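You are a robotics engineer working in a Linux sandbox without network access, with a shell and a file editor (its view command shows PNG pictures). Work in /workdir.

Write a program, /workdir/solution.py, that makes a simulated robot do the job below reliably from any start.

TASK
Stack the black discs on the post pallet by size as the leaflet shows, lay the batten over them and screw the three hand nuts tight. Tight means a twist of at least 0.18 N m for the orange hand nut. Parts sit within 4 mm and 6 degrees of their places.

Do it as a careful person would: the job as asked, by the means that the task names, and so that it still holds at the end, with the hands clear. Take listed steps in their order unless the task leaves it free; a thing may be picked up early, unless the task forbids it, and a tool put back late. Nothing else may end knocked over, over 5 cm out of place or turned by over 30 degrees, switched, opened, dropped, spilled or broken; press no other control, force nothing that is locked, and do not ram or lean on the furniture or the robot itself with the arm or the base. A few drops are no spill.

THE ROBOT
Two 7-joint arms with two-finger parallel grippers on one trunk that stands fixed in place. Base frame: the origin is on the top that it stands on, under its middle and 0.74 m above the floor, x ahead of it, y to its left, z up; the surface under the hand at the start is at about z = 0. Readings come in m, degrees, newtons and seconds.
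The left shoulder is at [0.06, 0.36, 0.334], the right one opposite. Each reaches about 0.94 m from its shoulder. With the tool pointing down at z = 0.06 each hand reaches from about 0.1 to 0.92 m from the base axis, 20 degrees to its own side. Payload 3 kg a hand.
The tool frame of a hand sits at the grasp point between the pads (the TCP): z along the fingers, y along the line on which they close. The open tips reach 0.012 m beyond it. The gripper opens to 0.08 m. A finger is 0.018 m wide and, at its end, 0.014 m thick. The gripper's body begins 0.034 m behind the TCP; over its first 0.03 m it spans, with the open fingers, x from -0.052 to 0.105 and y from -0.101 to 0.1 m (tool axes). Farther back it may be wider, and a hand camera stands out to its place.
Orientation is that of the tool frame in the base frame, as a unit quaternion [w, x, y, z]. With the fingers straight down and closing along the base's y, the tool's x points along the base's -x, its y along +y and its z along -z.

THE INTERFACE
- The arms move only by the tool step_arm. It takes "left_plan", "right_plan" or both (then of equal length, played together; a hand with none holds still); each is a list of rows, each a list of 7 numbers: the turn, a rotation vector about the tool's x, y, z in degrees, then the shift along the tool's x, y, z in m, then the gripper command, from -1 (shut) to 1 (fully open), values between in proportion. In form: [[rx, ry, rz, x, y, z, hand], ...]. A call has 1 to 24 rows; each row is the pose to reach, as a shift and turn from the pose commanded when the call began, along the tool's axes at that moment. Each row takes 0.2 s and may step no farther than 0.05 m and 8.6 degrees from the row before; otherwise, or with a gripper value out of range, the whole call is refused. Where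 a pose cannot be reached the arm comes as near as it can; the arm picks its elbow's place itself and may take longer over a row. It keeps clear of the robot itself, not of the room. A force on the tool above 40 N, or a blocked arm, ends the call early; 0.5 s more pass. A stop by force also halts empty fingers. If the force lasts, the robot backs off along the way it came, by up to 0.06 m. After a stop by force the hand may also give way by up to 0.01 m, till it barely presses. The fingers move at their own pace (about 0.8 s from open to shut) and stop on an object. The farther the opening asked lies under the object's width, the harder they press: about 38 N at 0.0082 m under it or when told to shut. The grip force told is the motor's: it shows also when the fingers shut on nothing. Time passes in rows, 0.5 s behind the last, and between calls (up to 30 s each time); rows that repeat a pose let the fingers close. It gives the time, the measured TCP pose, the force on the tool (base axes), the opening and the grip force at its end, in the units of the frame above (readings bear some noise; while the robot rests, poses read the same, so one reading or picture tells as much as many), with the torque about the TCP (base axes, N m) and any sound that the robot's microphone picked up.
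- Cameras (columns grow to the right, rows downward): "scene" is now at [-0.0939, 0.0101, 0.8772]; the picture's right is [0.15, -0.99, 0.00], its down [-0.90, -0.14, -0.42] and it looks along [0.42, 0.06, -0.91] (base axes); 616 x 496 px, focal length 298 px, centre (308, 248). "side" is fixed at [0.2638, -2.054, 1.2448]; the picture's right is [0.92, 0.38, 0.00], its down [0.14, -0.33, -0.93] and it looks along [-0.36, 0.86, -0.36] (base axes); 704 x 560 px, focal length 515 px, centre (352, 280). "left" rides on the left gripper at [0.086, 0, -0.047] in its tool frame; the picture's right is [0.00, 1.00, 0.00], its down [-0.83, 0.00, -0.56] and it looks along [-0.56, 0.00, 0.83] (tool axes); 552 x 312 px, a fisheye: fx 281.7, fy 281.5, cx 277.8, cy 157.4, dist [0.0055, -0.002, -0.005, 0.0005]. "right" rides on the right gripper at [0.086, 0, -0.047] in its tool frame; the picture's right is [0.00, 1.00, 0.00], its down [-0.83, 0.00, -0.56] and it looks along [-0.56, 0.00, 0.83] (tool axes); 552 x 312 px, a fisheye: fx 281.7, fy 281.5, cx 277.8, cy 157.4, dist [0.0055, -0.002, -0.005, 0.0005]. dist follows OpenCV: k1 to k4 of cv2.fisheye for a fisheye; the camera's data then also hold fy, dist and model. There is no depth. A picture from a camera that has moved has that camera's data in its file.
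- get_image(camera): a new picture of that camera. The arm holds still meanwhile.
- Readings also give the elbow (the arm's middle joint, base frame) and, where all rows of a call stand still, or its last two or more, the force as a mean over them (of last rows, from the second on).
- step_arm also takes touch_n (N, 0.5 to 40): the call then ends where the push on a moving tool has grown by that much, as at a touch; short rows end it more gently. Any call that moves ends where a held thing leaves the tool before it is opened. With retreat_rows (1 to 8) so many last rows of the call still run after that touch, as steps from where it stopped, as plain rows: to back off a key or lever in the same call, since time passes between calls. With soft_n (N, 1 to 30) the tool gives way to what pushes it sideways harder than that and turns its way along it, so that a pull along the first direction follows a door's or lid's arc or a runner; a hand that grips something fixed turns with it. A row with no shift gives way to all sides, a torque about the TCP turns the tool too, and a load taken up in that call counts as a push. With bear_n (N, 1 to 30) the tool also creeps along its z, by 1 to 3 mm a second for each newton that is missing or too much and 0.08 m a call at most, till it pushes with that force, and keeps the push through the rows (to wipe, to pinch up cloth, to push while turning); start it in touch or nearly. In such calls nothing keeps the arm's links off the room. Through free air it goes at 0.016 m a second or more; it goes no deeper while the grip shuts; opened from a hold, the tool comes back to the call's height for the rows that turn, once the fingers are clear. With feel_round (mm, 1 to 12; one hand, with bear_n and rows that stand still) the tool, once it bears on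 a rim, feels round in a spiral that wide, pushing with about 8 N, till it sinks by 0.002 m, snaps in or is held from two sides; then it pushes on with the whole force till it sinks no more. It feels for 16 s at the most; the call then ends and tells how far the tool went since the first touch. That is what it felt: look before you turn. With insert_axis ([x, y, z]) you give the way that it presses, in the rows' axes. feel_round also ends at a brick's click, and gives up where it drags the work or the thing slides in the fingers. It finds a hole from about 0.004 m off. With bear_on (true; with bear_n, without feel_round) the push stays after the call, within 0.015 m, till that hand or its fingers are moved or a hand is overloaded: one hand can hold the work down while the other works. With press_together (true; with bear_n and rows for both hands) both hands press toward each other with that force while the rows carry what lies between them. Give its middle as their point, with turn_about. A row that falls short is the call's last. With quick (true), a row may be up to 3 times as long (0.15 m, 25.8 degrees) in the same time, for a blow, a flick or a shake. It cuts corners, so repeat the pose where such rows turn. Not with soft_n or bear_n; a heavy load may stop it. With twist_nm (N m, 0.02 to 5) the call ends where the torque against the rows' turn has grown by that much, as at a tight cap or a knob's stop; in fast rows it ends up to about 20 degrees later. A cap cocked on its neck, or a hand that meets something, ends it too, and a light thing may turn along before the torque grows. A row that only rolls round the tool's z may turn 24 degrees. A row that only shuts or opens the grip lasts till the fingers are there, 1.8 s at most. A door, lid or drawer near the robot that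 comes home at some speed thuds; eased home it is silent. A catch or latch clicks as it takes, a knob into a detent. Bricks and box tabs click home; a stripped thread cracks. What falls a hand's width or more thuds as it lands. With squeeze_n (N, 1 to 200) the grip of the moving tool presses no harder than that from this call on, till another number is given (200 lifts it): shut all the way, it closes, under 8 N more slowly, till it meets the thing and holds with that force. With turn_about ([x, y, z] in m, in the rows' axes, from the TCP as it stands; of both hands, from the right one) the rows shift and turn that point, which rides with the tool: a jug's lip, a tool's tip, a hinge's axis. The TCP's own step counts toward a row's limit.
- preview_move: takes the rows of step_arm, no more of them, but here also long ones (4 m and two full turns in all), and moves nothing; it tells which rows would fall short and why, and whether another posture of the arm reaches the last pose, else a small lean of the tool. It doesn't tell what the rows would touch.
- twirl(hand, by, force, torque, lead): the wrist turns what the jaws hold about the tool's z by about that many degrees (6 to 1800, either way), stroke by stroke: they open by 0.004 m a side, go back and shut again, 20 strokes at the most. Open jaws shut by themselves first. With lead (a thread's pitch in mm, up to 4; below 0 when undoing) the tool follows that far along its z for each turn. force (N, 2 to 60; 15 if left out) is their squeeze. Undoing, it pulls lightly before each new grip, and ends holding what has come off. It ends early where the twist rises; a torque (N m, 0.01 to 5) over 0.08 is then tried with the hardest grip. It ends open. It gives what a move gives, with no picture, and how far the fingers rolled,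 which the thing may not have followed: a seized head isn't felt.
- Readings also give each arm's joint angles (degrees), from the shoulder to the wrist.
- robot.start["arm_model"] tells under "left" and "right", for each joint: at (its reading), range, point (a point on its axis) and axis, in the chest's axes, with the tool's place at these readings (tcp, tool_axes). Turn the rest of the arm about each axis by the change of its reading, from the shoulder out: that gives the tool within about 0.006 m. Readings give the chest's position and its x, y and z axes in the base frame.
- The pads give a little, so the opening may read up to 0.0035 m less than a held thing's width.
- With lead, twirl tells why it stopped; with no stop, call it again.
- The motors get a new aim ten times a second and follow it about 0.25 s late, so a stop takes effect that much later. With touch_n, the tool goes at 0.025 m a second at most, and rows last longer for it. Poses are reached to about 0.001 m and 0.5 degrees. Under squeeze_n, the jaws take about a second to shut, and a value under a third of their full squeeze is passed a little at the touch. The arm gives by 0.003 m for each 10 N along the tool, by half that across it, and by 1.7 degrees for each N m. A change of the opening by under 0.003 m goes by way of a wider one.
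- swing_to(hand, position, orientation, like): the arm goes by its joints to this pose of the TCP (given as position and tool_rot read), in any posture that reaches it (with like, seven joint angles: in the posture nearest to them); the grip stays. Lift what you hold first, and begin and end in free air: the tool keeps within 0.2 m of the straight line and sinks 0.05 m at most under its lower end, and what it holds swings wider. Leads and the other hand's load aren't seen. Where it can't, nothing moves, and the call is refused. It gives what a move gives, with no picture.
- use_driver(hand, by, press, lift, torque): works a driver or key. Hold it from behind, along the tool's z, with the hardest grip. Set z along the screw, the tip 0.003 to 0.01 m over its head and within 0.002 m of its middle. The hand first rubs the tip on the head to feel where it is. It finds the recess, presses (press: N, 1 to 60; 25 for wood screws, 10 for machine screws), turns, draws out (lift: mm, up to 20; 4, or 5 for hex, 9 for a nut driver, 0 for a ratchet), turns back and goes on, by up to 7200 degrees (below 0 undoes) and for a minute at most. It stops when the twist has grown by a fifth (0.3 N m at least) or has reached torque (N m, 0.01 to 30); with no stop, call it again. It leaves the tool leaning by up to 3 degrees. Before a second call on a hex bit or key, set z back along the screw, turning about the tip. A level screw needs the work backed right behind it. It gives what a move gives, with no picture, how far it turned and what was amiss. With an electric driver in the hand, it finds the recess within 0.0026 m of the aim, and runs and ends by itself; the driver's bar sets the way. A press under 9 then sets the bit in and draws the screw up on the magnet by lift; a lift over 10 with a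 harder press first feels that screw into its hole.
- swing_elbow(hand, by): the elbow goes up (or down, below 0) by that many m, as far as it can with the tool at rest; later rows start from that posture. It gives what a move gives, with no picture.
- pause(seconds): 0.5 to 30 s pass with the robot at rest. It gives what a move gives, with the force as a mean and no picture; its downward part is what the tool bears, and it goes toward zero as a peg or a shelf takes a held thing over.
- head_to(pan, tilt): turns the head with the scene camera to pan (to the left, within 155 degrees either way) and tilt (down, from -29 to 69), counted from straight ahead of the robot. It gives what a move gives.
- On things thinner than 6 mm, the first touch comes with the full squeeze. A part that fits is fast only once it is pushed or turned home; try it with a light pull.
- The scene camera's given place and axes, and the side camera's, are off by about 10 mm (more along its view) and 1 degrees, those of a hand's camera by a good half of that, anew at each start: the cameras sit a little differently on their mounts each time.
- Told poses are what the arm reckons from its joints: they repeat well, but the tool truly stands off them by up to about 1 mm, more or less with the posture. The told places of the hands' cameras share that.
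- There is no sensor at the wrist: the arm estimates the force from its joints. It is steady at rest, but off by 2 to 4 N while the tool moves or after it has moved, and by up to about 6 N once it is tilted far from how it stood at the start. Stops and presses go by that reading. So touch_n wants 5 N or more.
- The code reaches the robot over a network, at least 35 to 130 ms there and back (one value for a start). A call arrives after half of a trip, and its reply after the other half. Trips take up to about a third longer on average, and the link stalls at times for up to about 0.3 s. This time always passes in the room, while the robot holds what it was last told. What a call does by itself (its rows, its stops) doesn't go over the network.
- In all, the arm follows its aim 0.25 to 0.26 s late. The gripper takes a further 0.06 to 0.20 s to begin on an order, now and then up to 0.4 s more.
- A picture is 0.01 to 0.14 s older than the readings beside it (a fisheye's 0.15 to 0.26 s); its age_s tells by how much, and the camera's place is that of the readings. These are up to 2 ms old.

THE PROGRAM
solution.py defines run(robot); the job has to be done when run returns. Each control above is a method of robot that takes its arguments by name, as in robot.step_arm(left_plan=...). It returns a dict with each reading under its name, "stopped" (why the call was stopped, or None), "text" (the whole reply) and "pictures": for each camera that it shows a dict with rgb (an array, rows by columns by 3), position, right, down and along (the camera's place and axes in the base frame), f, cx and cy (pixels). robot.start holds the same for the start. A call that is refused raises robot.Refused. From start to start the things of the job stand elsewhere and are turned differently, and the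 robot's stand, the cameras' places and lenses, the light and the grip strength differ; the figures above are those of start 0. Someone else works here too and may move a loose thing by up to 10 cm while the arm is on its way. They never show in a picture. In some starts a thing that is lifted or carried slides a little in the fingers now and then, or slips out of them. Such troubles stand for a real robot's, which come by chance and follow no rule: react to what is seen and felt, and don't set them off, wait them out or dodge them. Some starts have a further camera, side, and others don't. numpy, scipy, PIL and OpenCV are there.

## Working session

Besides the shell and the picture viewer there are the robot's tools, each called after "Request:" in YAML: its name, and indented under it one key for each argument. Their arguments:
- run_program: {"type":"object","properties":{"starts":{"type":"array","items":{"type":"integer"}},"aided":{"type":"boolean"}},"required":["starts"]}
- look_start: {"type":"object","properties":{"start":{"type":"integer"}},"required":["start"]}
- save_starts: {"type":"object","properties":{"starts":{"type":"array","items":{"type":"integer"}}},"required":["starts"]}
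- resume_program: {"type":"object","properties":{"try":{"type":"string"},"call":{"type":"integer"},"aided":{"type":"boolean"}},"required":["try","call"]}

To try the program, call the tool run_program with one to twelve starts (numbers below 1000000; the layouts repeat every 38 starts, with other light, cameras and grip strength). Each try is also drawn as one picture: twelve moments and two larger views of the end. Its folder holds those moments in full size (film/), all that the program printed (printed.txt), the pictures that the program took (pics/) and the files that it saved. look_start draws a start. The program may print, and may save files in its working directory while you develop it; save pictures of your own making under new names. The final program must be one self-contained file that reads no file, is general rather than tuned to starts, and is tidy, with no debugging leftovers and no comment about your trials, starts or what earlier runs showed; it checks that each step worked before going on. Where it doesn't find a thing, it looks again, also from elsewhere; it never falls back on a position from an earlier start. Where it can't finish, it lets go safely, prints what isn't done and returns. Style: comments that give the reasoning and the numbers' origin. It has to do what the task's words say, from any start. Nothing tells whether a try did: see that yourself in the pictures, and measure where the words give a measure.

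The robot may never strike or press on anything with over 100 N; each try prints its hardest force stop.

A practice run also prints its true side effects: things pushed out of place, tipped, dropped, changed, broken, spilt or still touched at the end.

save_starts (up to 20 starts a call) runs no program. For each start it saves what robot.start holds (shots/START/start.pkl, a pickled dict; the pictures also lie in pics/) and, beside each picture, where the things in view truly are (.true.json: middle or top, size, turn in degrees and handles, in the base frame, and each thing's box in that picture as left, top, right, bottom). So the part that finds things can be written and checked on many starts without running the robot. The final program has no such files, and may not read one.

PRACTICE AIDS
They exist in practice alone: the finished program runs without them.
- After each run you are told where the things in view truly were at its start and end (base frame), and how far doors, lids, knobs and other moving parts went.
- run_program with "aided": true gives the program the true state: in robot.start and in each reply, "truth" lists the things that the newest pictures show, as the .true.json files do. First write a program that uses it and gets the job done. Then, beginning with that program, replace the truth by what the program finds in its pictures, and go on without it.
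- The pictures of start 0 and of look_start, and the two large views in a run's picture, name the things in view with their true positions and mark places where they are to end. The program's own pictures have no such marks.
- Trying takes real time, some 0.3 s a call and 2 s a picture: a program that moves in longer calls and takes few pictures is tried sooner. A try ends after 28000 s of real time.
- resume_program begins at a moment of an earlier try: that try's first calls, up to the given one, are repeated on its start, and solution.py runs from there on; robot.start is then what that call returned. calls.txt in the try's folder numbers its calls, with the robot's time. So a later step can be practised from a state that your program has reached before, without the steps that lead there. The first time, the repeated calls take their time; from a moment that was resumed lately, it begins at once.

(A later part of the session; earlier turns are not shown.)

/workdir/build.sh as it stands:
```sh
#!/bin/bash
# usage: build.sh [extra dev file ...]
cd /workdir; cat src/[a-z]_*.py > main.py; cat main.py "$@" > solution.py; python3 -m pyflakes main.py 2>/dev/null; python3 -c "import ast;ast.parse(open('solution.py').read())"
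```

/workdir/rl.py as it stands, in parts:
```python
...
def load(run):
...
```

```bash
cd /workdir && python3 - <<'E'
import pickle,numpy as np,glob
M=pickle.load(open('runs/036_start130/meta.pkl','rb'))
for k,m in list(enumerate(M))[-14:]:
    T=m['truth'] or []
    print(k,[(o['name'][:14],o['centre'],o['yaw']) for o in T if 'nut' in o['name'] or 'pallet' in o['name']])
E
```

```text
77 [('post pallet', [0.398, 0.099, 0.062], -91.0), ('orange hand nu', [0.441, -0.117, 0.008], -96.0), ('orange hand nu', [0.4, 0.194, 0.121], -27.0)]
78 [('post pallet', [0.398, 0.099, 0.062], -91.0), ('orange hand nu', [0.441, -0.117, 0.008], -96.0), ('orange hand nu', [0.4, 0.194, 0.121], -27.0)]
79 [('post pallet', [0.398, 0.099, 0.062], -91.0), ('orange hand nu', [0.441, -0.117, 0.008], -96.0), ('orange hand nu', [0.4, 0.194, 0.121], -27.0)]
80 [('post pallet', [0.398, 0.099, 0.062], -91.0), ('orange hand nu', [0.397, 0.004, 0.182], 22.0), ('orange hand nu', [0.4, 0.194, 0.121], -27.0)]
81 [('post pallet', [0.398, 0.099, 0.062], -91.0), ('orange hand nu', [0.396, 0.004, 0.121], 22.0), ('orange hand nu', [0.4, 0.194, 0.121], -27.0)]
82 [('post pallet', [0.398, 0.099, 0.062], -91.0), ('orange hand nu', [0.396, 0.004, 0.121], 22.0), ('orange hand nu', [0.4, 0.194, 0.121], -27.0)]
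83 [('post pallet', [0.399, 0.099, 0.062], -91.0), ('orange hand nu', [0.396, 0.004, 0.121], 22.0), ('orange hand nu', [0.401, 0.194, 0.114], -64.0)]
84 [('post pallet', [0.399, 0.099, 0.062], -91.0), ('orange hand nu', [0.396, 0.004, 0.121], 22.0), ('orange hand nu', [0.401, 0.194, 0.114], -64.0)]
85 [('post pallet', [0.399, 0.098, 0.062], -91.0), ('orange hand nu', [0.397, 0.003, 0.114], -23.0), ('orange hand nu', [0.401, 0.193, 0.114], -64.0)]
86 [('post pallet', [0.398, 0.098, 0.062], -92.0), ('orange hand nu', [0.396, 0.004, 0.114], -24.0), ('orange hand nu', [0.401, 0.193, 0.114], -67.0)]
87 [('post pallet', [0.398, 0.098, 0.062], -92.0), ('orange hand nu', [0.396, 0.004, 0.114], -24.0), ('orange hand nu', [0.401, 0.193, 0.114], -67.0)]
88 [('post pallet', [0.398, 0.099, 0.062], -92.0), ('orange hand nu', [0.394, 0.004, 0.114], -24.0), ('orange hand nu', [0.402, 0.194, 0.114], -68.0)]
89 [('post pallet', [0.398, 0.099, 0.062], -92.0), ('orange hand nu', [0.394, 0.004, 0.114], -24.0), ('orange hand nu', [0.402, 0.194, 0.114], -68.0)]
90 [('post pallet', [0.398, 0.099, 0.062], -93.0), ('orange hand nu', [0.394, 0.004, 0.114], -25.0), ('orange hand nu', [0.402, 0.194, 0.114], -68.0)]
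```

```bash
cd /workdir && ./build.sh && cmp main.py solution.py && cp solution.py final_v2.py && wc -l solution.py && grep -n "open(\|pickle\|truth\|import " solution.py
```

```text
1848 solution.py
6:from dataclasses import dataclass, replace
7:from itertools import product
9:import cv2
10:import numpy as np
11:from numpy.linalg import norm
12:from scipy.optimize import least_squares
13:from scipy.spatial.transform import Rotation
```

Request:
run_program:
  starts: [135,136,137,138,139,141,142,143,144,145,146,202]

```text
start 135: the program ran to its end; ended at 1185 s after 710 calls; force stops 0; side effects: none; picture: runs/037_start135/film.png
truly, at the start (base frame, m): post pallet middle [0.43, 0.08, 0.062], turned -91.0 degrees; large black disc middle [0.317, -0.144, 0.01], turned -85.0 degrees; large black disc middle [0.494, 0.292, 0.01], turned 150.0 degrees; medium black disc middle [0.282, -0.255, 0.008], turned -12.0 degrees; medium black disc middle [0.389, 0.329, 0.008], turned -127.0 degrees; medium black disc middle [0.56, -0.136, 0.008], turned 8.0 degrees; medium black disc middle [0.389, 0.497, 0.008], turned 120.0 degrees; small black disc middle [0.389, 0.414, 0.006], turned -179.0 degrees; small black disc middle [0.398, -0.254, 0.006], turned 172.0 degrees; small black disc middle [0.435, -0.154, 0.006], turned -111.0 degrees; small black disc middle [0.497, 0.465, 0.006], turned -131.0 degrees; small black disc middle [0.537, -0.378, 0.006], turned -110.0 degrees; clamp batten middle [0.315, 0.087, 0.006], turned -87.0 degrees; orange hand nut middle [0.29, 0.361, 0.008], turned -23.0 degrees; leaflet middle [0.671, 0.119, 0.133], turned -90.0 degrees
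truly, at the end (base frame, m): post pallet middle [0.43, 0.078, 0.062], turned -93.0 degrees; large black disc middle [0.435, 0.172, 0.084], turned 130.0 degrees; large black disc middle [0.435, 0.172, 0.044], turned -100.0 degrees; large black disc middle [0.435, 0.172, 0.064], turned -77.0 degrees; medium black disc middle [0.431, 0.077, 0.071], turned 15.0 degrees; medium black disc middle [0.431, 0.078, 0.041], turned -159.0 degrees; medium black disc middle [0.431, 0.078, 0.086], turned -84.0 degrees; medium black disc middle [0.43, 0.077, 0.056], turned 59.0 degrees; small black disc middle [0.426, -0.018, 0.076], turned 133.0 degrees; small black disc middle [0.425, -0.017, 0.04], turned -161.0 degrees; small black disc middle [0.426, -0.018, 0.064], turned -70.0 degrees; small black disc middle [0.426, -0.017, 0.088], turned -179.0 degrees; small black disc middle [0.425, -0.017, 0.052], turned -52.0 degrees; clamp batten middle [0.43, 0.078, 0.1], turned -93.0 degrees; orange hand nut middle [0.426, -0.017, 0.114], turned -161.0 degrees; orange hand nut middle [0.434, 0.173, 0.114], turned 124.0 degrees
put on large disc 1: the left hand did not get through (stopped in row 5 (left hand): the held thing left the tool; the commanded pose is now the measured one)
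put on medium disc 2: the left hand did not get through (stopped in row 5 (left hand): the held thing left the tool; the commanded pose is now the measured one)
Done.

start 136: the program ran to its end; ended at 1835 s after 1125 calls; force stops 0; side effects: none; picture: runs/037_start136/film.png
truly, at the start (base frame, m): post pallet middle [0.401, 0.081, 0.062], turned -101.0 degrees; large black disc middle [0.385, -0.171, 0.01], turned -155.0 degrees; large black disc middle [0.498, 0.362, 0.01], turned -147.0 degrees; medium black disc middle [0.398, 0.307, 0.008], turned 101.0 degrees; medium black disc middle [0.609, -0.154, 0.008], turned 75.0 degrees; medium black disc middle [0.297, 0.582, 0.008], turned -83.0 degrees; small black disc middle [0.347, 0.407, 0.006], turned -129.0 degrees; small black disc middle [0.299, -0.135, 0.006], turned 150.0 degrees; small black disc middle [0.508, -0.161, 0.006], turned -147.0 degrees; small black disc middle [0.519, 0.498, 0.006], turned -61.0 degrees; small black disc middle [0.295, -0.361, 0.006], turned 138.0 degrees; clamp batten middle [0.191, 0.18, 0.006], turned -78.0 degrees; leaflet middle [0.671, 0.117, 0.133], turned -90.0 degrees
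truly, at the end (base frame, m): post pallet middle [0.401, 0.082, 0.062], turned -103.0 degrees; large black disc middle [0.422, 0.175, 0.084], turned -76.0 degrees; large black disc middle [0.423, 0.175, 0.044], turned -117.0 degrees; large black disc middle [0.423, 0.174, 0.064], turned 171.0 degrees; medium black disc middle [0.401, 0.082, 0.071], turned -104.0 degrees; medium black disc middle [0.401, 0.082, 0.056], turned 43.0 degrees; medium black disc middle [0.401, 0.082, 0.086], turned 17.0 degrees; medium black disc middle [0.402, 0.082, 0.041], turned -172.0 degrees; small black disc middle [0.38, -0.01, 0.088], turned -172.0 degrees; small black disc middle [0.38, -0.011, 0.076], turned -164.0 degrees; small black disc middle [0.381, -0.011, 0.04], turned -130.0 degrees; small black disc middle [0.379, -0.011, 0.052], turned -118.0 degrees; small black disc middle [0.38, -0.011, 0.064], turned 170.0 degrees; clamp batten middle [0.4, 0.083, 0.1], turned -103.0 degrees; orange hand nut middle [0.422, 0.175, 0.114], turned 42.0 degrees; orange hand nut middle [0.401, 0.082, 0.114], turned 117.0 degrees
put on large disc 1: it is no longer where it was
put on large disc 3: it slipped from the fingers
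put on medium disc 3: the left hand did not get through (stopped in row 5 (left hand): the held thing left the tool; the commanded pose is now the measured one)
put on small disc 2: it slipped from the fingers
put on the nut on the large post: it has slid in the fingers
put on the nut on the medium post: it slipped from the fingers
put on the nut on the medium post: the left hand did not get through (None)
put on the nut on the medium post: it is no longer where it was
Done.

start 137: the program ran to its end; ended at 1254 s after 737 calls; force stops 0; side effects: none; picture: runs/037_start137/film.png
truly, at the start (base frame, m): post pallet middle [0.364, 0.021, 0.062], turned -80.0 degrees; large black disc middle [0.254, 0.383, 0.01], turned -39.0 degrees; large black disc middle [0.367, -0.209, 0.01], turned 63.0 degrees; large black disc middle [0.483, 0.247, 0.01], turned 132.0 degrees; medium black disc middle [0.229, -0.211, 0.008], turned -101.0 degrees; medium black disc middle [0.333, 0.234, 0.008], turned 89.0 degrees; medium black disc middle [0.5, -0.341, 0.008], turned -139.0 degrees; medium black disc middle [0.428, 0.4, 0.008], turned 78.0 degrees; small black disc middle [0.356, 0.326, 0.006], turned 159.0 degrees; small black disc middle [0.291, -0.365, 0.006], turned 5.0 degrees; small black disc middle [0.509, -0.089, 0.006], turned 117.0 degrees; small black disc middle [0.568, 0.251, 0.006], turned 64.0 degrees; small black disc middle [0.469, -0.433, 0.006], turned 120.0 degrees; clamp batten middle [0.134, 0.044, 0.006], turned 119.0 degrees; orange hand nut middle [0.226, -0.139, 0.008], turned 51.0 degrees; orange hand nut middle [0.113, -0.137, 0.008], turned 54.0 degrees
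truly, at the end (base frame, m): post pallet middle [0.364, 0.022, 0.062], turned -80.0 degrees; large black disc middle [0.348, 0.116, 0.084], turned -88.0 degrees; large black disc middle [0.348, 0.116, 0.064], turned 103.0 degrees; large black disc middle [0.348, 0.116, 0.044], turned 96.0 degrees; medium black disc middle [0.364, 0.022, 0.071], turned -16.0 degrees; medium black disc middle [0.364, 0.022, 0.056], turned -156.0 degrees; medium black disc middle [0.364, 0.023, 0.041], turned -99.0 degrees; medium black disc middle [0.365, 0.022, 0.086], turned 15.0 degrees; small black disc middle [0.38, -0.071, 0.064], turned 140.0 degrees; small black disc middle [0.38, -0.071, 0.04], turned 173.0 degrees; small black disc middle [0.379, -0.071, 0.088], turned 112.0 degrees; small black disc middle [0.38, -0.071, 0.052], turned -1.0 degrees; small black disc middle [0.38, -0.071, 0.076], turned 175.0 degrees; clamp batten middle [0.364, 0.022, 0.1], turned 100.0 degrees; orange hand nut middle [0.348, 0.116, 0.114], turned 34.0 degrees; orange hand nut middle [0.364, 0.022, 0.114], turned 21.0 degrees
put on medium disc 1: it is no longer where it was
put on small disc 1: it slipped from the fingers
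put on small disc 1: it is no longer where it was
Done.

start 138: the program ran to its end; ended at 1517 s after 896 calls; force stops 0; side effects: none; picture: runs/037_start138/film.png
truly, at the start (base frame, m): post pallet middle [0.33, 0.15, 0.062], turned -90.0 degrees; large black disc middle [0.181, 0.492, 0.01], turned -135.0 degrees; large black disc middle [0.25, -0.06, 0.01], turned -24.0 degrees; large black disc middle [0.452, 0.288, 0.01], turned 83.0 degrees; medium black disc middle [0.161, -0.161, 0.008], turned -84.0 degrees; medium black disc middle [0.298, 0.346, 0.008], turned 74.0 degrees; medium black disc middle [0.501, -0.147, 0.008], turned 160.0 degrees; medium black disc middle [0.342, 0.559, 0.008], turned 114.0 degrees; small black disc middle [0.287, 0.431, 0.006], turned 60.0 degrees; small black disc middle [0.251, -0.193, 0.006], turned -35.0 degrees; small black disc middle [0.454, 0.021, 0.006], turned 125.0 degrees; small black disc middle [0.419, 0.401, 0.006], turned -91.0 degrees; small black disc middle [0.337, -0.279, 0.006], turned 32.0 degrees; clamp batten middle [0.193, 0.2, 0.006], turned -82.0 degrees; orange hand nut middle [0.224, 0.024, 0.008], turned -73.0 degrees; orange hand nut middle [0.145, -0.029, 0.008], turned 40.0 degrees
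truly, at the end (base frame, m): post pallet middle [0.33, 0.148, 0.062], turned -91.0 degrees; large black disc middle [0.332, 0.243, 0.084], turned 92.0 degrees; large black disc middle [0.332, 0.243, 0.064], turned -47.0 degrees; large black disc middle [0.332, 0.243, 0.044], turned 82.0 degrees; medium black disc middle [0.331, 0.148, 0.071], turned -24.0 degrees; medium black disc middle [0.331, 0.147, 0.086], turned 32.0 degrees; medium black disc middle [0.33, 0.148, 0.041], turned -140.0 degrees; medium black disc middle [0.331, 0.148, 0.056], turned 40.0 degrees; small black disc middle [0.329, 0.053, 0.088], turned 14.0 degrees; small black disc middle [0.329, 0.052, 0.064], turned -6.0 degrees; small black disc middle [0.33, 0.052, 0.076], turned 104.0 degrees; small black disc middle [0.329, 0.054, 0.04], turned -136.0 degrees; small black disc middle [0.329, 0.053, 0.052], turned 62.0 degrees; clamp batten middle [0.33, 0.149, 0.1], turned 89.0 degrees; orange hand nut middle [0.33, 0.148, 0.114], turned -97.0 degrees; orange hand nut middle [0.331, 0.243, 0.114], turned -151.0 degrees
put on large disc 2: the right hand did not get through (stopped in row 3 (right hand): the held thing left the tool; the commanded pose is now the measured one)
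put on large disc 2: the right hand did not get through (stopped (right hand): the held thing left the tool; the commanded pose is now the measured one)
put on large disc 3: it has slid in the fingers
put on the batten: the right hand did not get through (stopped in row 1 (right hand): the held thing left the tool; the commanded pose is now the measured one)
Done.

start 139: the program ran to its end; ended at 1066 s after 655 calls; force stops 0; side effects: none; picture: runs/037_start139/film.png
truly, at the start (base frame, m): post pallet middle [0.38, 0.15, 0.062], turned -90.0 degrees; large black disc middle [0.298, 0.569, 0.01], turned -72.0 degrees; large black disc middle [0.392, -0.052, 0.01], turned -7.0 degrees; large black disc middle [0.483, 0.399, 0.01], turned -123.0 degrees; medium black disc middle [0.246, -0.257, 0.008], turned -158.0 degrees; medium black disc middle [0.344, 0.352, 0.008], turned 156.0 degrees; medium black disc middle [0.486, -0.215, 0.008], turned -125.0 degrees; medium black disc middle [0.397, 0.59, 0.008], turned -144.0 degrees; small black disc middle [0.382, 0.507, 0.006], turned -87.0 degrees; small black disc middle [0.343, -0.195, 0.006], turned -82.0 degrees; small black disc middle [0.279, -0.091, 0.006], turned -86.0 degrees; small black disc middle [0.497, 0.528, 0.006], turned 64.0 degrees; small black disc middle [0.275, -0.344, 0.006], turned 103.0 degrees; clamp batten middle [0.124, 0.195, 0.006], turned 176.0 degrees; orange hand nut middle [0.238, 0.092, 0.008], turned 165.0 degrees; leaflet middle [0.659, 0.234, 0.133], turned -89.0 degrees
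truly, at the end (base frame, m): post pallet middle [0.377, 0.153, 0.062], turned -92.0 degrees; large black disc middle [0.381, 0.248, 0.044], turned -149.0 degrees; large black disc middle [0.379, 0.247, 0.084], turned -83.0 degrees; large black disc middle [0.38, 0.248, 0.064], turned -170.0 degrees; medium black disc middle [0.377, 0.153, 0.071], turned -145.0 degrees; medium black disc middle [0.377, 0.153, 0.086], turned 111.0 degrees; medium black disc middle [0.376, 0.153, 0.041], turned -82.0 degrees; medium black disc middle [0.377, 0.152, 0.056], turned 155.0 degrees; small black disc middle [0.374, 0.058, 0.052], turned -148.0 degrees; small black disc middle [0.374, 0.058, 0.04], turned -53.0 degrees; small black disc middle [0.374, 0.058, 0.076], turned -44.0 degrees; small black disc middle [0.375, 0.057, 0.088], turned -13.0 degrees; small black disc middle [0.374, 0.057, 0.064], turned 132.0 degrees; clamp batten middle [0.377, 0.153, 0.1], turned -92.0 degrees; orange hand nut middle [0.38, 0.248, 0.114], turned 104.0 degrees; orange hand nut middle [0.374, 0.058, 0.114], turned 108.0 degrees
put on the batten: no free way for the left hand
Done.

start 141: the program ran to its end; ended at 1132 s after 692 calls; force stops 0; side effects: none; picture: runs/037_start141/film.png
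truly, at the start (base frame, m): post pallet middle [0.38, 0.1, 0.062], turned -90.0 degrees; large black disc middle [0.4, -0.126, 0.01], turned -89.0 degrees; large black disc middle [0.5, 0.267, 0.01], turned 93.0 degrees; medium black disc middle [0.381, 0.332, 0.008], turned -114.0 degrees; medium black disc middle [0.519, -0.194, 0.008], turned 87.0 degrees; medium black disc middle [0.45, 0.585, 0.008], turned 64.0 degrees; small black disc middle [0.494, 0.473, 0.006], turned -170.0 degrees; small black disc middle [0.301, -0.188, 0.006], turned 156.0 degrees; small black disc middle [0.516, -0.077, 0.006], turned 31.0 degrees; small black disc middle [0.398, 0.415, 0.006], turned -51.0 degrees; small black disc middle [0.415, -0.34, 0.006], turned -91.0 degrees; clamp batten middle [0.124, 0.136, 0.006], turned 98.0 degrees; orange hand nut middle [0.244, -0.061, 0.008], turned 90.0 degrees; orange hand nut middle [0.24, -0.126, 0.008], turned 7.0 degrees; leaflet middle [0.665, 0.112, 0.133], turned -90.0 degrees
truly, at the end (base frame, m): post pallet middle [0.381, 0.101, 0.062], turned -91.0 degrees; large black disc middle [0.383, 0.196, 0.084], turned 169.0 degrees; large black disc middle [0.383, 0.196, 0.064], turned -46.0 degrees; large black disc middle [0.383, 0.196, 0.044], turned 62.0 degrees; medium black disc middle [0.382, 0.101, 0.086], turned -66.0 degrees; medium black disc middle [0.381, 0.101, 0.071], turned 169.0 degrees; medium black disc middle [0.382, 0.101, 0.041], turned 102.0 degrees; medium black disc middle [0.381, 0.101, 0.056], turned -13.0 degrees; small black disc middle [0.38, 0.006, 0.064], turned 130.0 degrees; small black disc middle [0.38, 0.006, 0.04], turned -175.0 degrees; small black disc middle [0.38, 0.006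, 0.076], turned -1.0 degrees; small black disc middle [0.379, 0.006, 0.052], turned -98.0 degrees; small black disc middle [0.38, 0.005, 0.088], turned -46.0 degrees; clamp batten middle [0.38, 0.102, 0.1], turned 89.0 degrees; orange hand nut middle [0.383, 0.196, 0.114], turned 19.0 degrees; orange hand nut middle [0.381, 0.101, 0.114], turned -4.0 degrees
put on large disc 3: it slipped from the fingers
put on medium disc 3: it is no longer where it was
Done.

start 142: the program ran to its end; ended at 1123 s after 682 calls; force stops 0; side effects: none; picture: runs/037_start142/film.png
truly, at the start (base frame, m): post pallet middle [0.391, 0.132, 0.062], turned -84.0 degrees; large black disc middle [0.292, 0.527, 0.01], turned 75.0 degrees; large black disc middle [0.338, -0.094, 0.01], turned 133.0 degrees; large black disc middle [0.506, 0.354, 0.01], turned 174.0 degrees; medium black disc middle [0.316, 0.359, 0.008], turned 98.0 degrees; medium black disc middle [0.608, -0.217, 0.008], turned 137.0 degrees; medium black disc middle [0.405, 0.685, 0.008], turned 165.0 degrees; small black disc middle [0.386, 0.502, 0.006], turned 144.0 degrees; small black disc middle [0.389, -0.205, 0.006], turned 8.0 degrees; small black disc middle [0.468, -0.106, 0.006], turned -125.0 degrees; small black disc middle [0.41, 0.416, 0.006], turned -24.0 degrees; clamp batten middle [0.227, 0.235, 0.006], turned -93.0 degrees; orange hand nut middle [0.261, 0.426, 0.008], turned 165.0 degrees; leaflet middle [0.671, 0.222, 0.133], turned -91.0 degrees
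truly, at the end (base frame, m): post pallet middle [0.39, 0.132, 0.062], turned -85.0 degrees; large black disc middle [0.382, 0.226, 0.084], turned 12.0 degrees; large black disc middle [0.382, 0.226, 0.044], turned -176.0 degrees; large black disc middle [0.382, 0.226, 0.064], turned 169.0 degrees; medium black disc middle [0.391, 0.132, 0.056], turned -139.0 degrees; medium black disc middle [0.391, 0.132, 0.086], turned 70.0 degrees; medium black disc middle [0.39, 0.133, 0.071], turned 172.0 degrees; medium black disc middle [0.391, 0.132, 0.041], turned 80.0 degrees; small black disc middle [0.399, 0.037, 0.052], turned 88.0 degrees; small black disc middle [0.4, 0.037, 0.04], turned 29.0 degrees; small black disc middle [0.4, 0.037, 0.076], turned -104.0 degrees; small black disc middle [0.4, 0.037, 0.064], turned -65.0 degrees; small black disc middle [0.4, 0.037, 0.088], turned -166.0 degrees; clamp batten middle [0.39, 0.133, 0.1], turned 96.0 degrees; orange hand nut middle [0.399, 0.037, 0.114], turned 170.0 degrees; orange hand nut middle [0.382, 0.227, 0.114], turned 33.0 degrees
put on large disc 1: it is no longer where it was
Done.

start 143: the program ran to its end; ended at 993 s after 602 calls; force stops 0; side effects: none; picture: runs/037_start143/film.png
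truly, at the start (base frame, m): post pallet middle [0.385, 0.091, 0.062], turned -90.0 degrees; large black disc middle [0.196, 0.449, 0.01], turned 62.0 degrees; large black disc middle [0.397, -0.145, 0.01], turned 107.0 degrees; large black disc middle [0.618, 0.375, 0.01], turned -130.0 degrees; medium black disc middle [0.275, -0.292, 0.008], turned -131.0 degrees; medium black disc middle [0.436, 0.332, 0.008], turned -118.0 degrees; medium black disc middle [0.496, -0.174, 0.008], turned 35.0 degrees; medium black disc middle [0.427, 0.615, 0.008], turned -176.0 degrees; small black disc middle [0.344, 0.434, 0.006], turned -160.0 degrees; small black disc middle [0.395, -0.24, 0.006], turned -112.0 degrees; small black disc middle [0.5, -0.05, 0.006], turned 40.0 degrees; small black disc middle [0.521, 0.473, 0.006], turned 36.0 degrees; small black disc middle [0.405, -0.313, 0.006], turned -67.0 degrees; clamp batten middle [0.267, 0.143, 0.006], turned -88.0 degrees; orange hand nut middle [0.297, -0.167, 0.008], turned 58.0 degrees; leaflet middle [0.652, 0.101, 0.133], turned -87.0 degrees
truly, at the end (base frame, m): post pallet middle [0.385, 0.092, 0.062], turned -90.0 degrees; large black disc middle [0.386, 0.187, 0.084], turned -7.0 degrees; large black disc middle [0.385, 0.187, 0.044], turned 137.0 degrees; large black disc middle [0.386, 0.187, 0.064], turned -74.0 degrees; medium black disc middle [0.385, 0.092, 0.056], turned -104.0 degrees; medium black disc middle [0.386, 0.092, 0.086], turned -148.0 degrees; medium black disc middle [0.386, 0.092, 0.071], turned 49.0 degrees; medium black disc middle [0.386, 0.092, 0.041], turned 109.0 degrees; small black disc middle [0.385, -0.003, 0.088], turned 129.0 degrees; small black disc middle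 [0.385, -0.003, 0.064], turned -97.0 degrees; small black disc middle [0.385, -0.003, 0.076], turned -5.0 degrees; small black disc middle [0.385, -0.004, 0.04], turned -22.0 degrees; small black disc middle [0.385, -0.003, 0.052], turned -37.0 degrees; clamp batten middle [0.385, 0.091, 0.1], turned 90.0 degrees; orange hand nut middle [0.385, 0.187, 0.114], turned 67.0 degrees; orange hand nut middle [0.385, 0.092, 0.114], turned 48.0 degrees
Done.

start 144: the program ran to its end; ended at 1244 s after 721 calls; force stops 0; side effects: none; picture: runs/037_start144/film.png
truly, at the start (base frame, m): post pallet middle [0.425, 0.02, 0.062], turned 81.0 degrees; large black disc middle [0.236, 0.356, 0.01], turned 36.0 degrees; large black disc middle [0.218, -0.111, 0.01], turned 172.0 degrees; large black disc middle [0.442, 0.243, 0.01], turned -120.0 degrees; medium black disc middle [0.299, -0.241, 0.008], turned -145.0 degrees; medium black disc middle [0.32, 0.241, 0.008], turned -99.0 degrees; medium black disc middle [0.594, -0.344, 0.008], turned -61.0 degrees; medium black disc middle [0.387, 0.431, 0.008], turned 48.0 degrees; small black disc middle [0.429, 0.352, 0.006], turned 146.0 degrees; small black disc middle [0.505, -0.313, 0.006], turned -42.0 degrees; small black disc middle [0.478, -0.227, 0.006], turned -132.0 degrees; small black disc middle [0.547, 0.361, 0.006], turned -154.0 degrees; small black disc middle [0.34, -0.379, 0.006], turned 32.0 degrees; clamp batten middle [0.156, 0.143, 0.006], turned -166.0 degrees; orange hand nut middle [0.295, -0.174, 0.008], turned -178.0 degrees; orange hand nut middle [0.149, -0.25, 0.008], turned 106.0 degrees
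truly, at the end (base frame, m): post pallet middle [0.422, 0.021, 0.062], turned 79.0 degrees; large black disc middle [0.404, -0.073, 0.084], turned -4.0 degrees; large black disc middle [0.404, -0.073, 0.044], turned -154.0 degrees; large black disc middle [0.404, -0.073, 0.064], turned -176.0 degrees; medium black disc middle [0.422, 0.021, 0.056], turned -116.0 degrees; medium black disc middle [0.422, 0.021, 0.071], turned -125.0 degrees; medium black disc middle [0.422, 0.021, 0.086], turned -11.0 degrees; medium black disc middle [0.422, 0.021, 0.041], turned -3.0 degrees; small black disc middle [0.441, 0.114, 0.064], turned 101.0 degrees; small black disc middle [0.439, 0.114, 0.04], turned -7.0 degrees; small black disc middle [0.44, 0.113, 0.052], turned -115.0 degrees; small black disc middle [0.44, 0.114, 0.076], turned 165.0 degrees; small black disc middle [0.44, 0.114, 0.088], turned 81.0 degrees; clamp batten middle [0.423, 0.02, 0.1], turned 79.0 degrees; orange hand nut middle [0.404, -0.073, 0.114], turned 131.0 degrees; orange hand nut middle [0.422, 0.021, 0.114], turned 56.0 degrees
put on small disc 4: it is no longer where it was
put on the batten: it has slid in the fingers
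Done.

start 145: the program ran to its end; ended at 1006 s after 578 calls; force stops 0; side effects: none; picture: runs/037_start145/film.png
truly, at the start (base frame, m): post pallet middle [0.413, 0.233, 0.062], turned -99.0 degrees; large black disc middle [0.203, 0.503, 0.01], turned 17.0 degrees; large black disc middle [0.366, -0.019, 0.01], turned -121.0 degrees; large black disc middle [0.495, 0.471, 0.01], turned 15.0 degrees; medium black disc middle [0.398, 0.486, 0.008], turned 9.0 degrees; medium black disc middle [0.415, -0.204, 0.008], turned -30.0 degrees; medium black disc middle [0.553, 0.644, 0.008], turned 97.0 degrees; small black disc middle [0.353, 0.596, 0.006], turned 161.0 degrees; small black disc middle [0.378, -0.125, 0.006], turned -135.0 degrees; small black disc middle [0.493, -0.044, 0.006], turned 158.0 degrees; small black disc middle [0.48, 0.563, 0.006], turned -116.0 degrees; small black disc middle [0.272, -0.138, 0.006], turned -67.0 degrees; clamp batten middle [0.165, 0.174, 0.006], turned -144.0 degrees; orange hand nut middle [0.281, 0.0, 0.008], turned -85.0 degrees; orange hand nut middle [0.215, 0.023, 0.008], turned 73.0 degrees; orange hand nut middle [0.269, 0.367, 0.008], turned 157.0 degrees
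truly, at the end (base frame, m): post pallet middle [0.413, 0.234, 0.062], turned -99.0 degrees; large black disc middle [0.429, 0.328, 0.084], turned -58.0 degrees; large black disc middle [0.429, 0.328, 0.044], turned -85.0 degrees; large black disc middle [0.429, 0.328, 0.064], turned -10.0 degrees; medium black disc middle [0.414, 0.234, 0.086], turned -174.0 degrees; medium black disc middle [0.414, 0.234, 0.041], turned -30.0 degrees; medium black disc middle [0.413, 0.234, 0.056], turned 5.0 degrees; medium black disc middle [0.413, 0.234, 0.071], turned 42.0 degrees; small black disc middle [0.398, 0.14, 0.076], turned 106.0 degrees; small black disc middle [0.398, 0.141, 0.04], turned -99.0 degrees; small black disc middle [0.398, 0.14, 0.052], turned 179.0 degrees; small black disc middle [0.397, 0.139, 0.088], turned -155.0 degrees; small black disc middle [0.398, 0.14, 0.064], turned -17.0 degrees; clamp batten middle [0.414, 0.234, 0.1], turned 81.0 degrees; orange hand nut middle [0.429, 0.327, 0.114], turned -84.0 degrees; orange hand nut middle [0.413, 0.234, 0.114], turned 86.0 degrees
Done.

start 146: the program ran to its end; ended at 1133 s after 665 calls; force stops 0; side effects: none; picture: runs/037_start146/film.png
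truly, at the start (base frame, m): post pallet middle [0.405, -0.108, 0.062], turned -85.0 degrees; large black disc middle [0.38, -0.338, 0.01], turned 127.0 degrees; large black disc middle [0.484, 0.128, 0.01], turned -97.0 degrees; medium black disc middle [0.211, -0.36, 0.008], turned 114.0 degrees; medium black disc middle [0.321, 0.167, 0.008], turned -146.0 degrees; medium black disc middle [0.578, -0.462, 0.008], turned -7.0 degrees; medium black disc middle [0.442, 0.315, 0.008], turned -163.0 degrees; small black disc middle [0.312, 0.275, 0.006], turned 29.0 degrees; small black disc middle [0.344, -0.44, 0.006], turned -57.0 degrees; small black disc middle [0.518, -0.392, 0.006], turned -19.0 degrees; small black disc middle [0.617, 0.178, 0.006], turned 23.0 degrees; small black disc middle [0.482, -0.492, 0.006], turned 82.0 degrees; clamp batten middle [0.23, -0.031, 0.006], turned -82.0 degrees; orange hand nut middle [0.213, -0.2, 0.008], turned -89.0 degrees; orange hand nut middle [0.245, -0.26, 0.008], turned 169.0 degrees; leaflet middle [0.643, -0.106, 0.133], turned -90.0 degrees
truly, at the end (base frame, m): post pallet middle [0.405, -0.109, 0.062], turned -86.0 degrees; large black disc middle [0.399, -0.014, 0.084], turned 50.0 degrees; large black disc middle [0.399, -0.015, 0.064], turned 176.0 degrees; large black disc middle [0.399, -0.014, 0.044], turned -123.0 degrees; medium black disc middle [0.405, -0.109, 0.086], turned 162.0 degrees; medium black disc middle [0.405, -0.109, 0.041], turned -172.0 degrees; medium black disc middle [0.405, -0.109, 0.056], turned 42.0 degrees; medium black disc middle [0.405, -0.109, 0.071], turned 156.0 degrees; small black disc middle [0.412, -0.204, 0.052], turned -12.0 degrees; small black disc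 middle [0.412, -0.204, 0.088], turned -5.0 degrees; small black disc middle [0.412, -0.204, 0.064], turned -14.0 degrees; small black disc middle [0.411, -0.204, 0.076], turned 87.0 degrees; small black disc middle [0.412, -0.204, 0.04], turned 106.0 degrees; clamp batten middle [0.404, -0.109, 0.1], turned -86.0 degrees; orange hand nut middle [0.398, -0.014, 0.114], turned -110.0 degrees; orange hand nut middle [0.405, -0.109, 0.114], turned 145.0 degrees
put on small disc 1: it is no longer where it was
Done.

start 202: the program ran to its end; ended at 1664 s after 942 calls; force stops 0; side effects: none; picture: runs/037_start202/film.png
truly, at the start (base frame, m): post pallet middle [0.28, 0.2, 0.062], turned -90.0 degrees; large black disc middle [0.218, -0.014, 0.01], turned -98.0 degrees; large black disc middle [0.435, 0.403, 0.01], turned -175.0 degrees; medium black disc middle [0.208, -0.181, 0.008], turned -12.0 degrees; medium black disc middle [0.316, 0.449, 0.008], turned 107.0 degrees; medium black disc middle [0.372, -0.226, 0.008], turned 22.0 degrees; medium black disc middle [0.374, 0.667, 0.008], turned -43.0 degrees; small black disc middle [0.397, -0.096, 0.006], turned 62.0 degrees; small black disc middle [0.352, -0.026, 0.006], turned -91.0 degrees; small black disc middle [0.415, 0.585, 0.006], turned -141.0 degrees; small black disc middle [0.309, -0.11, 0.006], turned -146.0 degrees; clamp batten middle [0.031, 0.198, 0.006], turned -10.0 degrees; orange hand nut middle [0.077, 0.122, 0.008], turned -114.0 degrees; orange hand nut middle [0.07, 0.061, 0.008], turned 98.0 degrees; leaflet middle [0.552, 0.142, 0.133], turned -90.0 degrees
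truly, at the end (base frame, m): post pallet middle [0.28, 0.199, 0.062], turned -94.0 degrees; large black disc middle [0.287, 0.294, 0.064], turned 75.0 degrees; large black disc middle [0.287, 0.294, 0.044], turned -148.0 degrees; large black disc middle [0.287, 0.294, 0.084], turned 79.0 degrees; medium black disc middle [0.28, 0.198, 0.086], turned 11.0 degrees; medium black disc middle [0.28, 0.199, 0.056], turned 52.0 degrees; medium black disc middle [0.281, 0.198, 0.041], turned 64.0 degrees; medium black disc middle [0.28, 0.198, 0.071], turned 145.0 degrees; small black disc middle [0.274, 0.104, 0.088], turned -110.0 degrees; small black disc middle [0.274, 0.104, 0.064], turned 71.0 degrees; small black disc middle [0.274, 0.103, 0.052], turned -79.0 degrees; small black disc middle [0.275, 0.104, 0.076], turned 139.0 degrees; small black disc middle [0.274, 0.104, 0.04], turned -108.0 degrees; clamp batten middle [0.28, 0.199, 0.1], turned -94.0 degrees; orange hand nut middle [0.28, 0.199, 0.114], turned 162.0 degrees; orange hand nut middle [0.273, 0.104, 0.114], turned 9.0 degrees
put on large disc 3: it is no longer where it was
put on small disc 3: the right hand did not get through (stopped in row 3 (right hand): the held thing left the tool; the commanded pose is now the measured one)
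Done.
```

View /workdir/runs/037_start136/film.png

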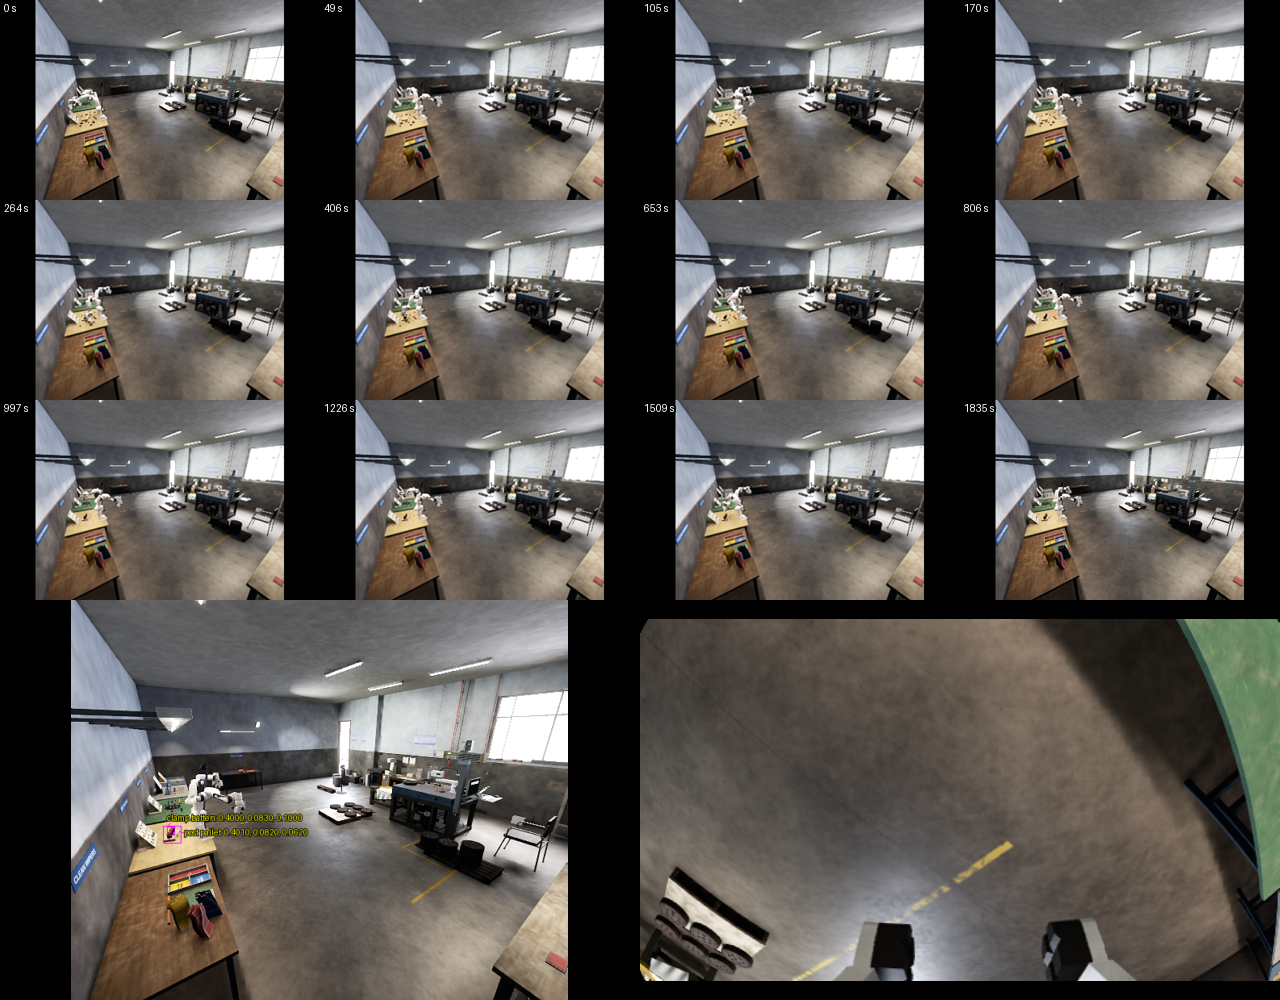

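```bash
cd /workdir; ls runs/037_start136 runs/037_start136/film; ls runs/037_start136/pics | tail -14; cat mont.py; tail -5 runs/037_start136/calls.txt | cut -c1-300
```

```text
runs/037_start136:
calls.txt
film
film.png
pics
printed.txt
solution.py

runs/037_start136/film:
00_0s.png
01_49s.png
02_105s.png
03_170s.png
04_264s.png
05_406s.png
06_653s.png
07_806s.png
08_997s.png
09_1226s.png
10_1509s.png
11_1835s.png
963_right.json
963_right.png
970_left.json
970_left.png
973_left.json
973_left.png
976_left.json
976_left.png
979_left.json
979_left.png
983_left.json
983_left.png
991_left.json
991_left.png
import sys, numpy as np, cv2
from PIL import Image
out,cols,scale=sys.argv[1],int(sys.argv[2]),float(sys.argv[3])
ims=[]
for f in sys.argv[4:]:
    im=np.array(Image.open(f).convert('RGB')); im=cv2.resize(im,(int(552*scale),int(312*scale)),interpolation=cv2.INTER_CUBIC if scale>1 else cv2.INTER_AREA)
    cv2.putText(im,f.split('/')[-1][:-4],(3,12),0,0.45,(255,255,0),1); ims.append(im)
while len(ims)%cols: ims.append(ims[0]*0)
Image.fromarray(np.vstack([np.hstack(ims[i:i+cols]) for i in range(0,len(ims),cols)])).save(out)
1121 1825.6 s pause
1122 1825.7 s get_image
1123 1828.9 s swing_to
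1124 1832.7 s swing_to
1125 1835.0 s swing_to
```

```bash
cd /workdir && fs=""; for r in runs/037_*; do f=$(ls $r/pics/*.png | sort -t/ -k4 -n | tail -1); n=${r##*start}; cp $f /tmp/s$n.png; fs="$fs /tmp/s$n.png"; done; python3 mont.py /tmp/end037.png 3 0.95 $fs
```

```text
(no output)
```

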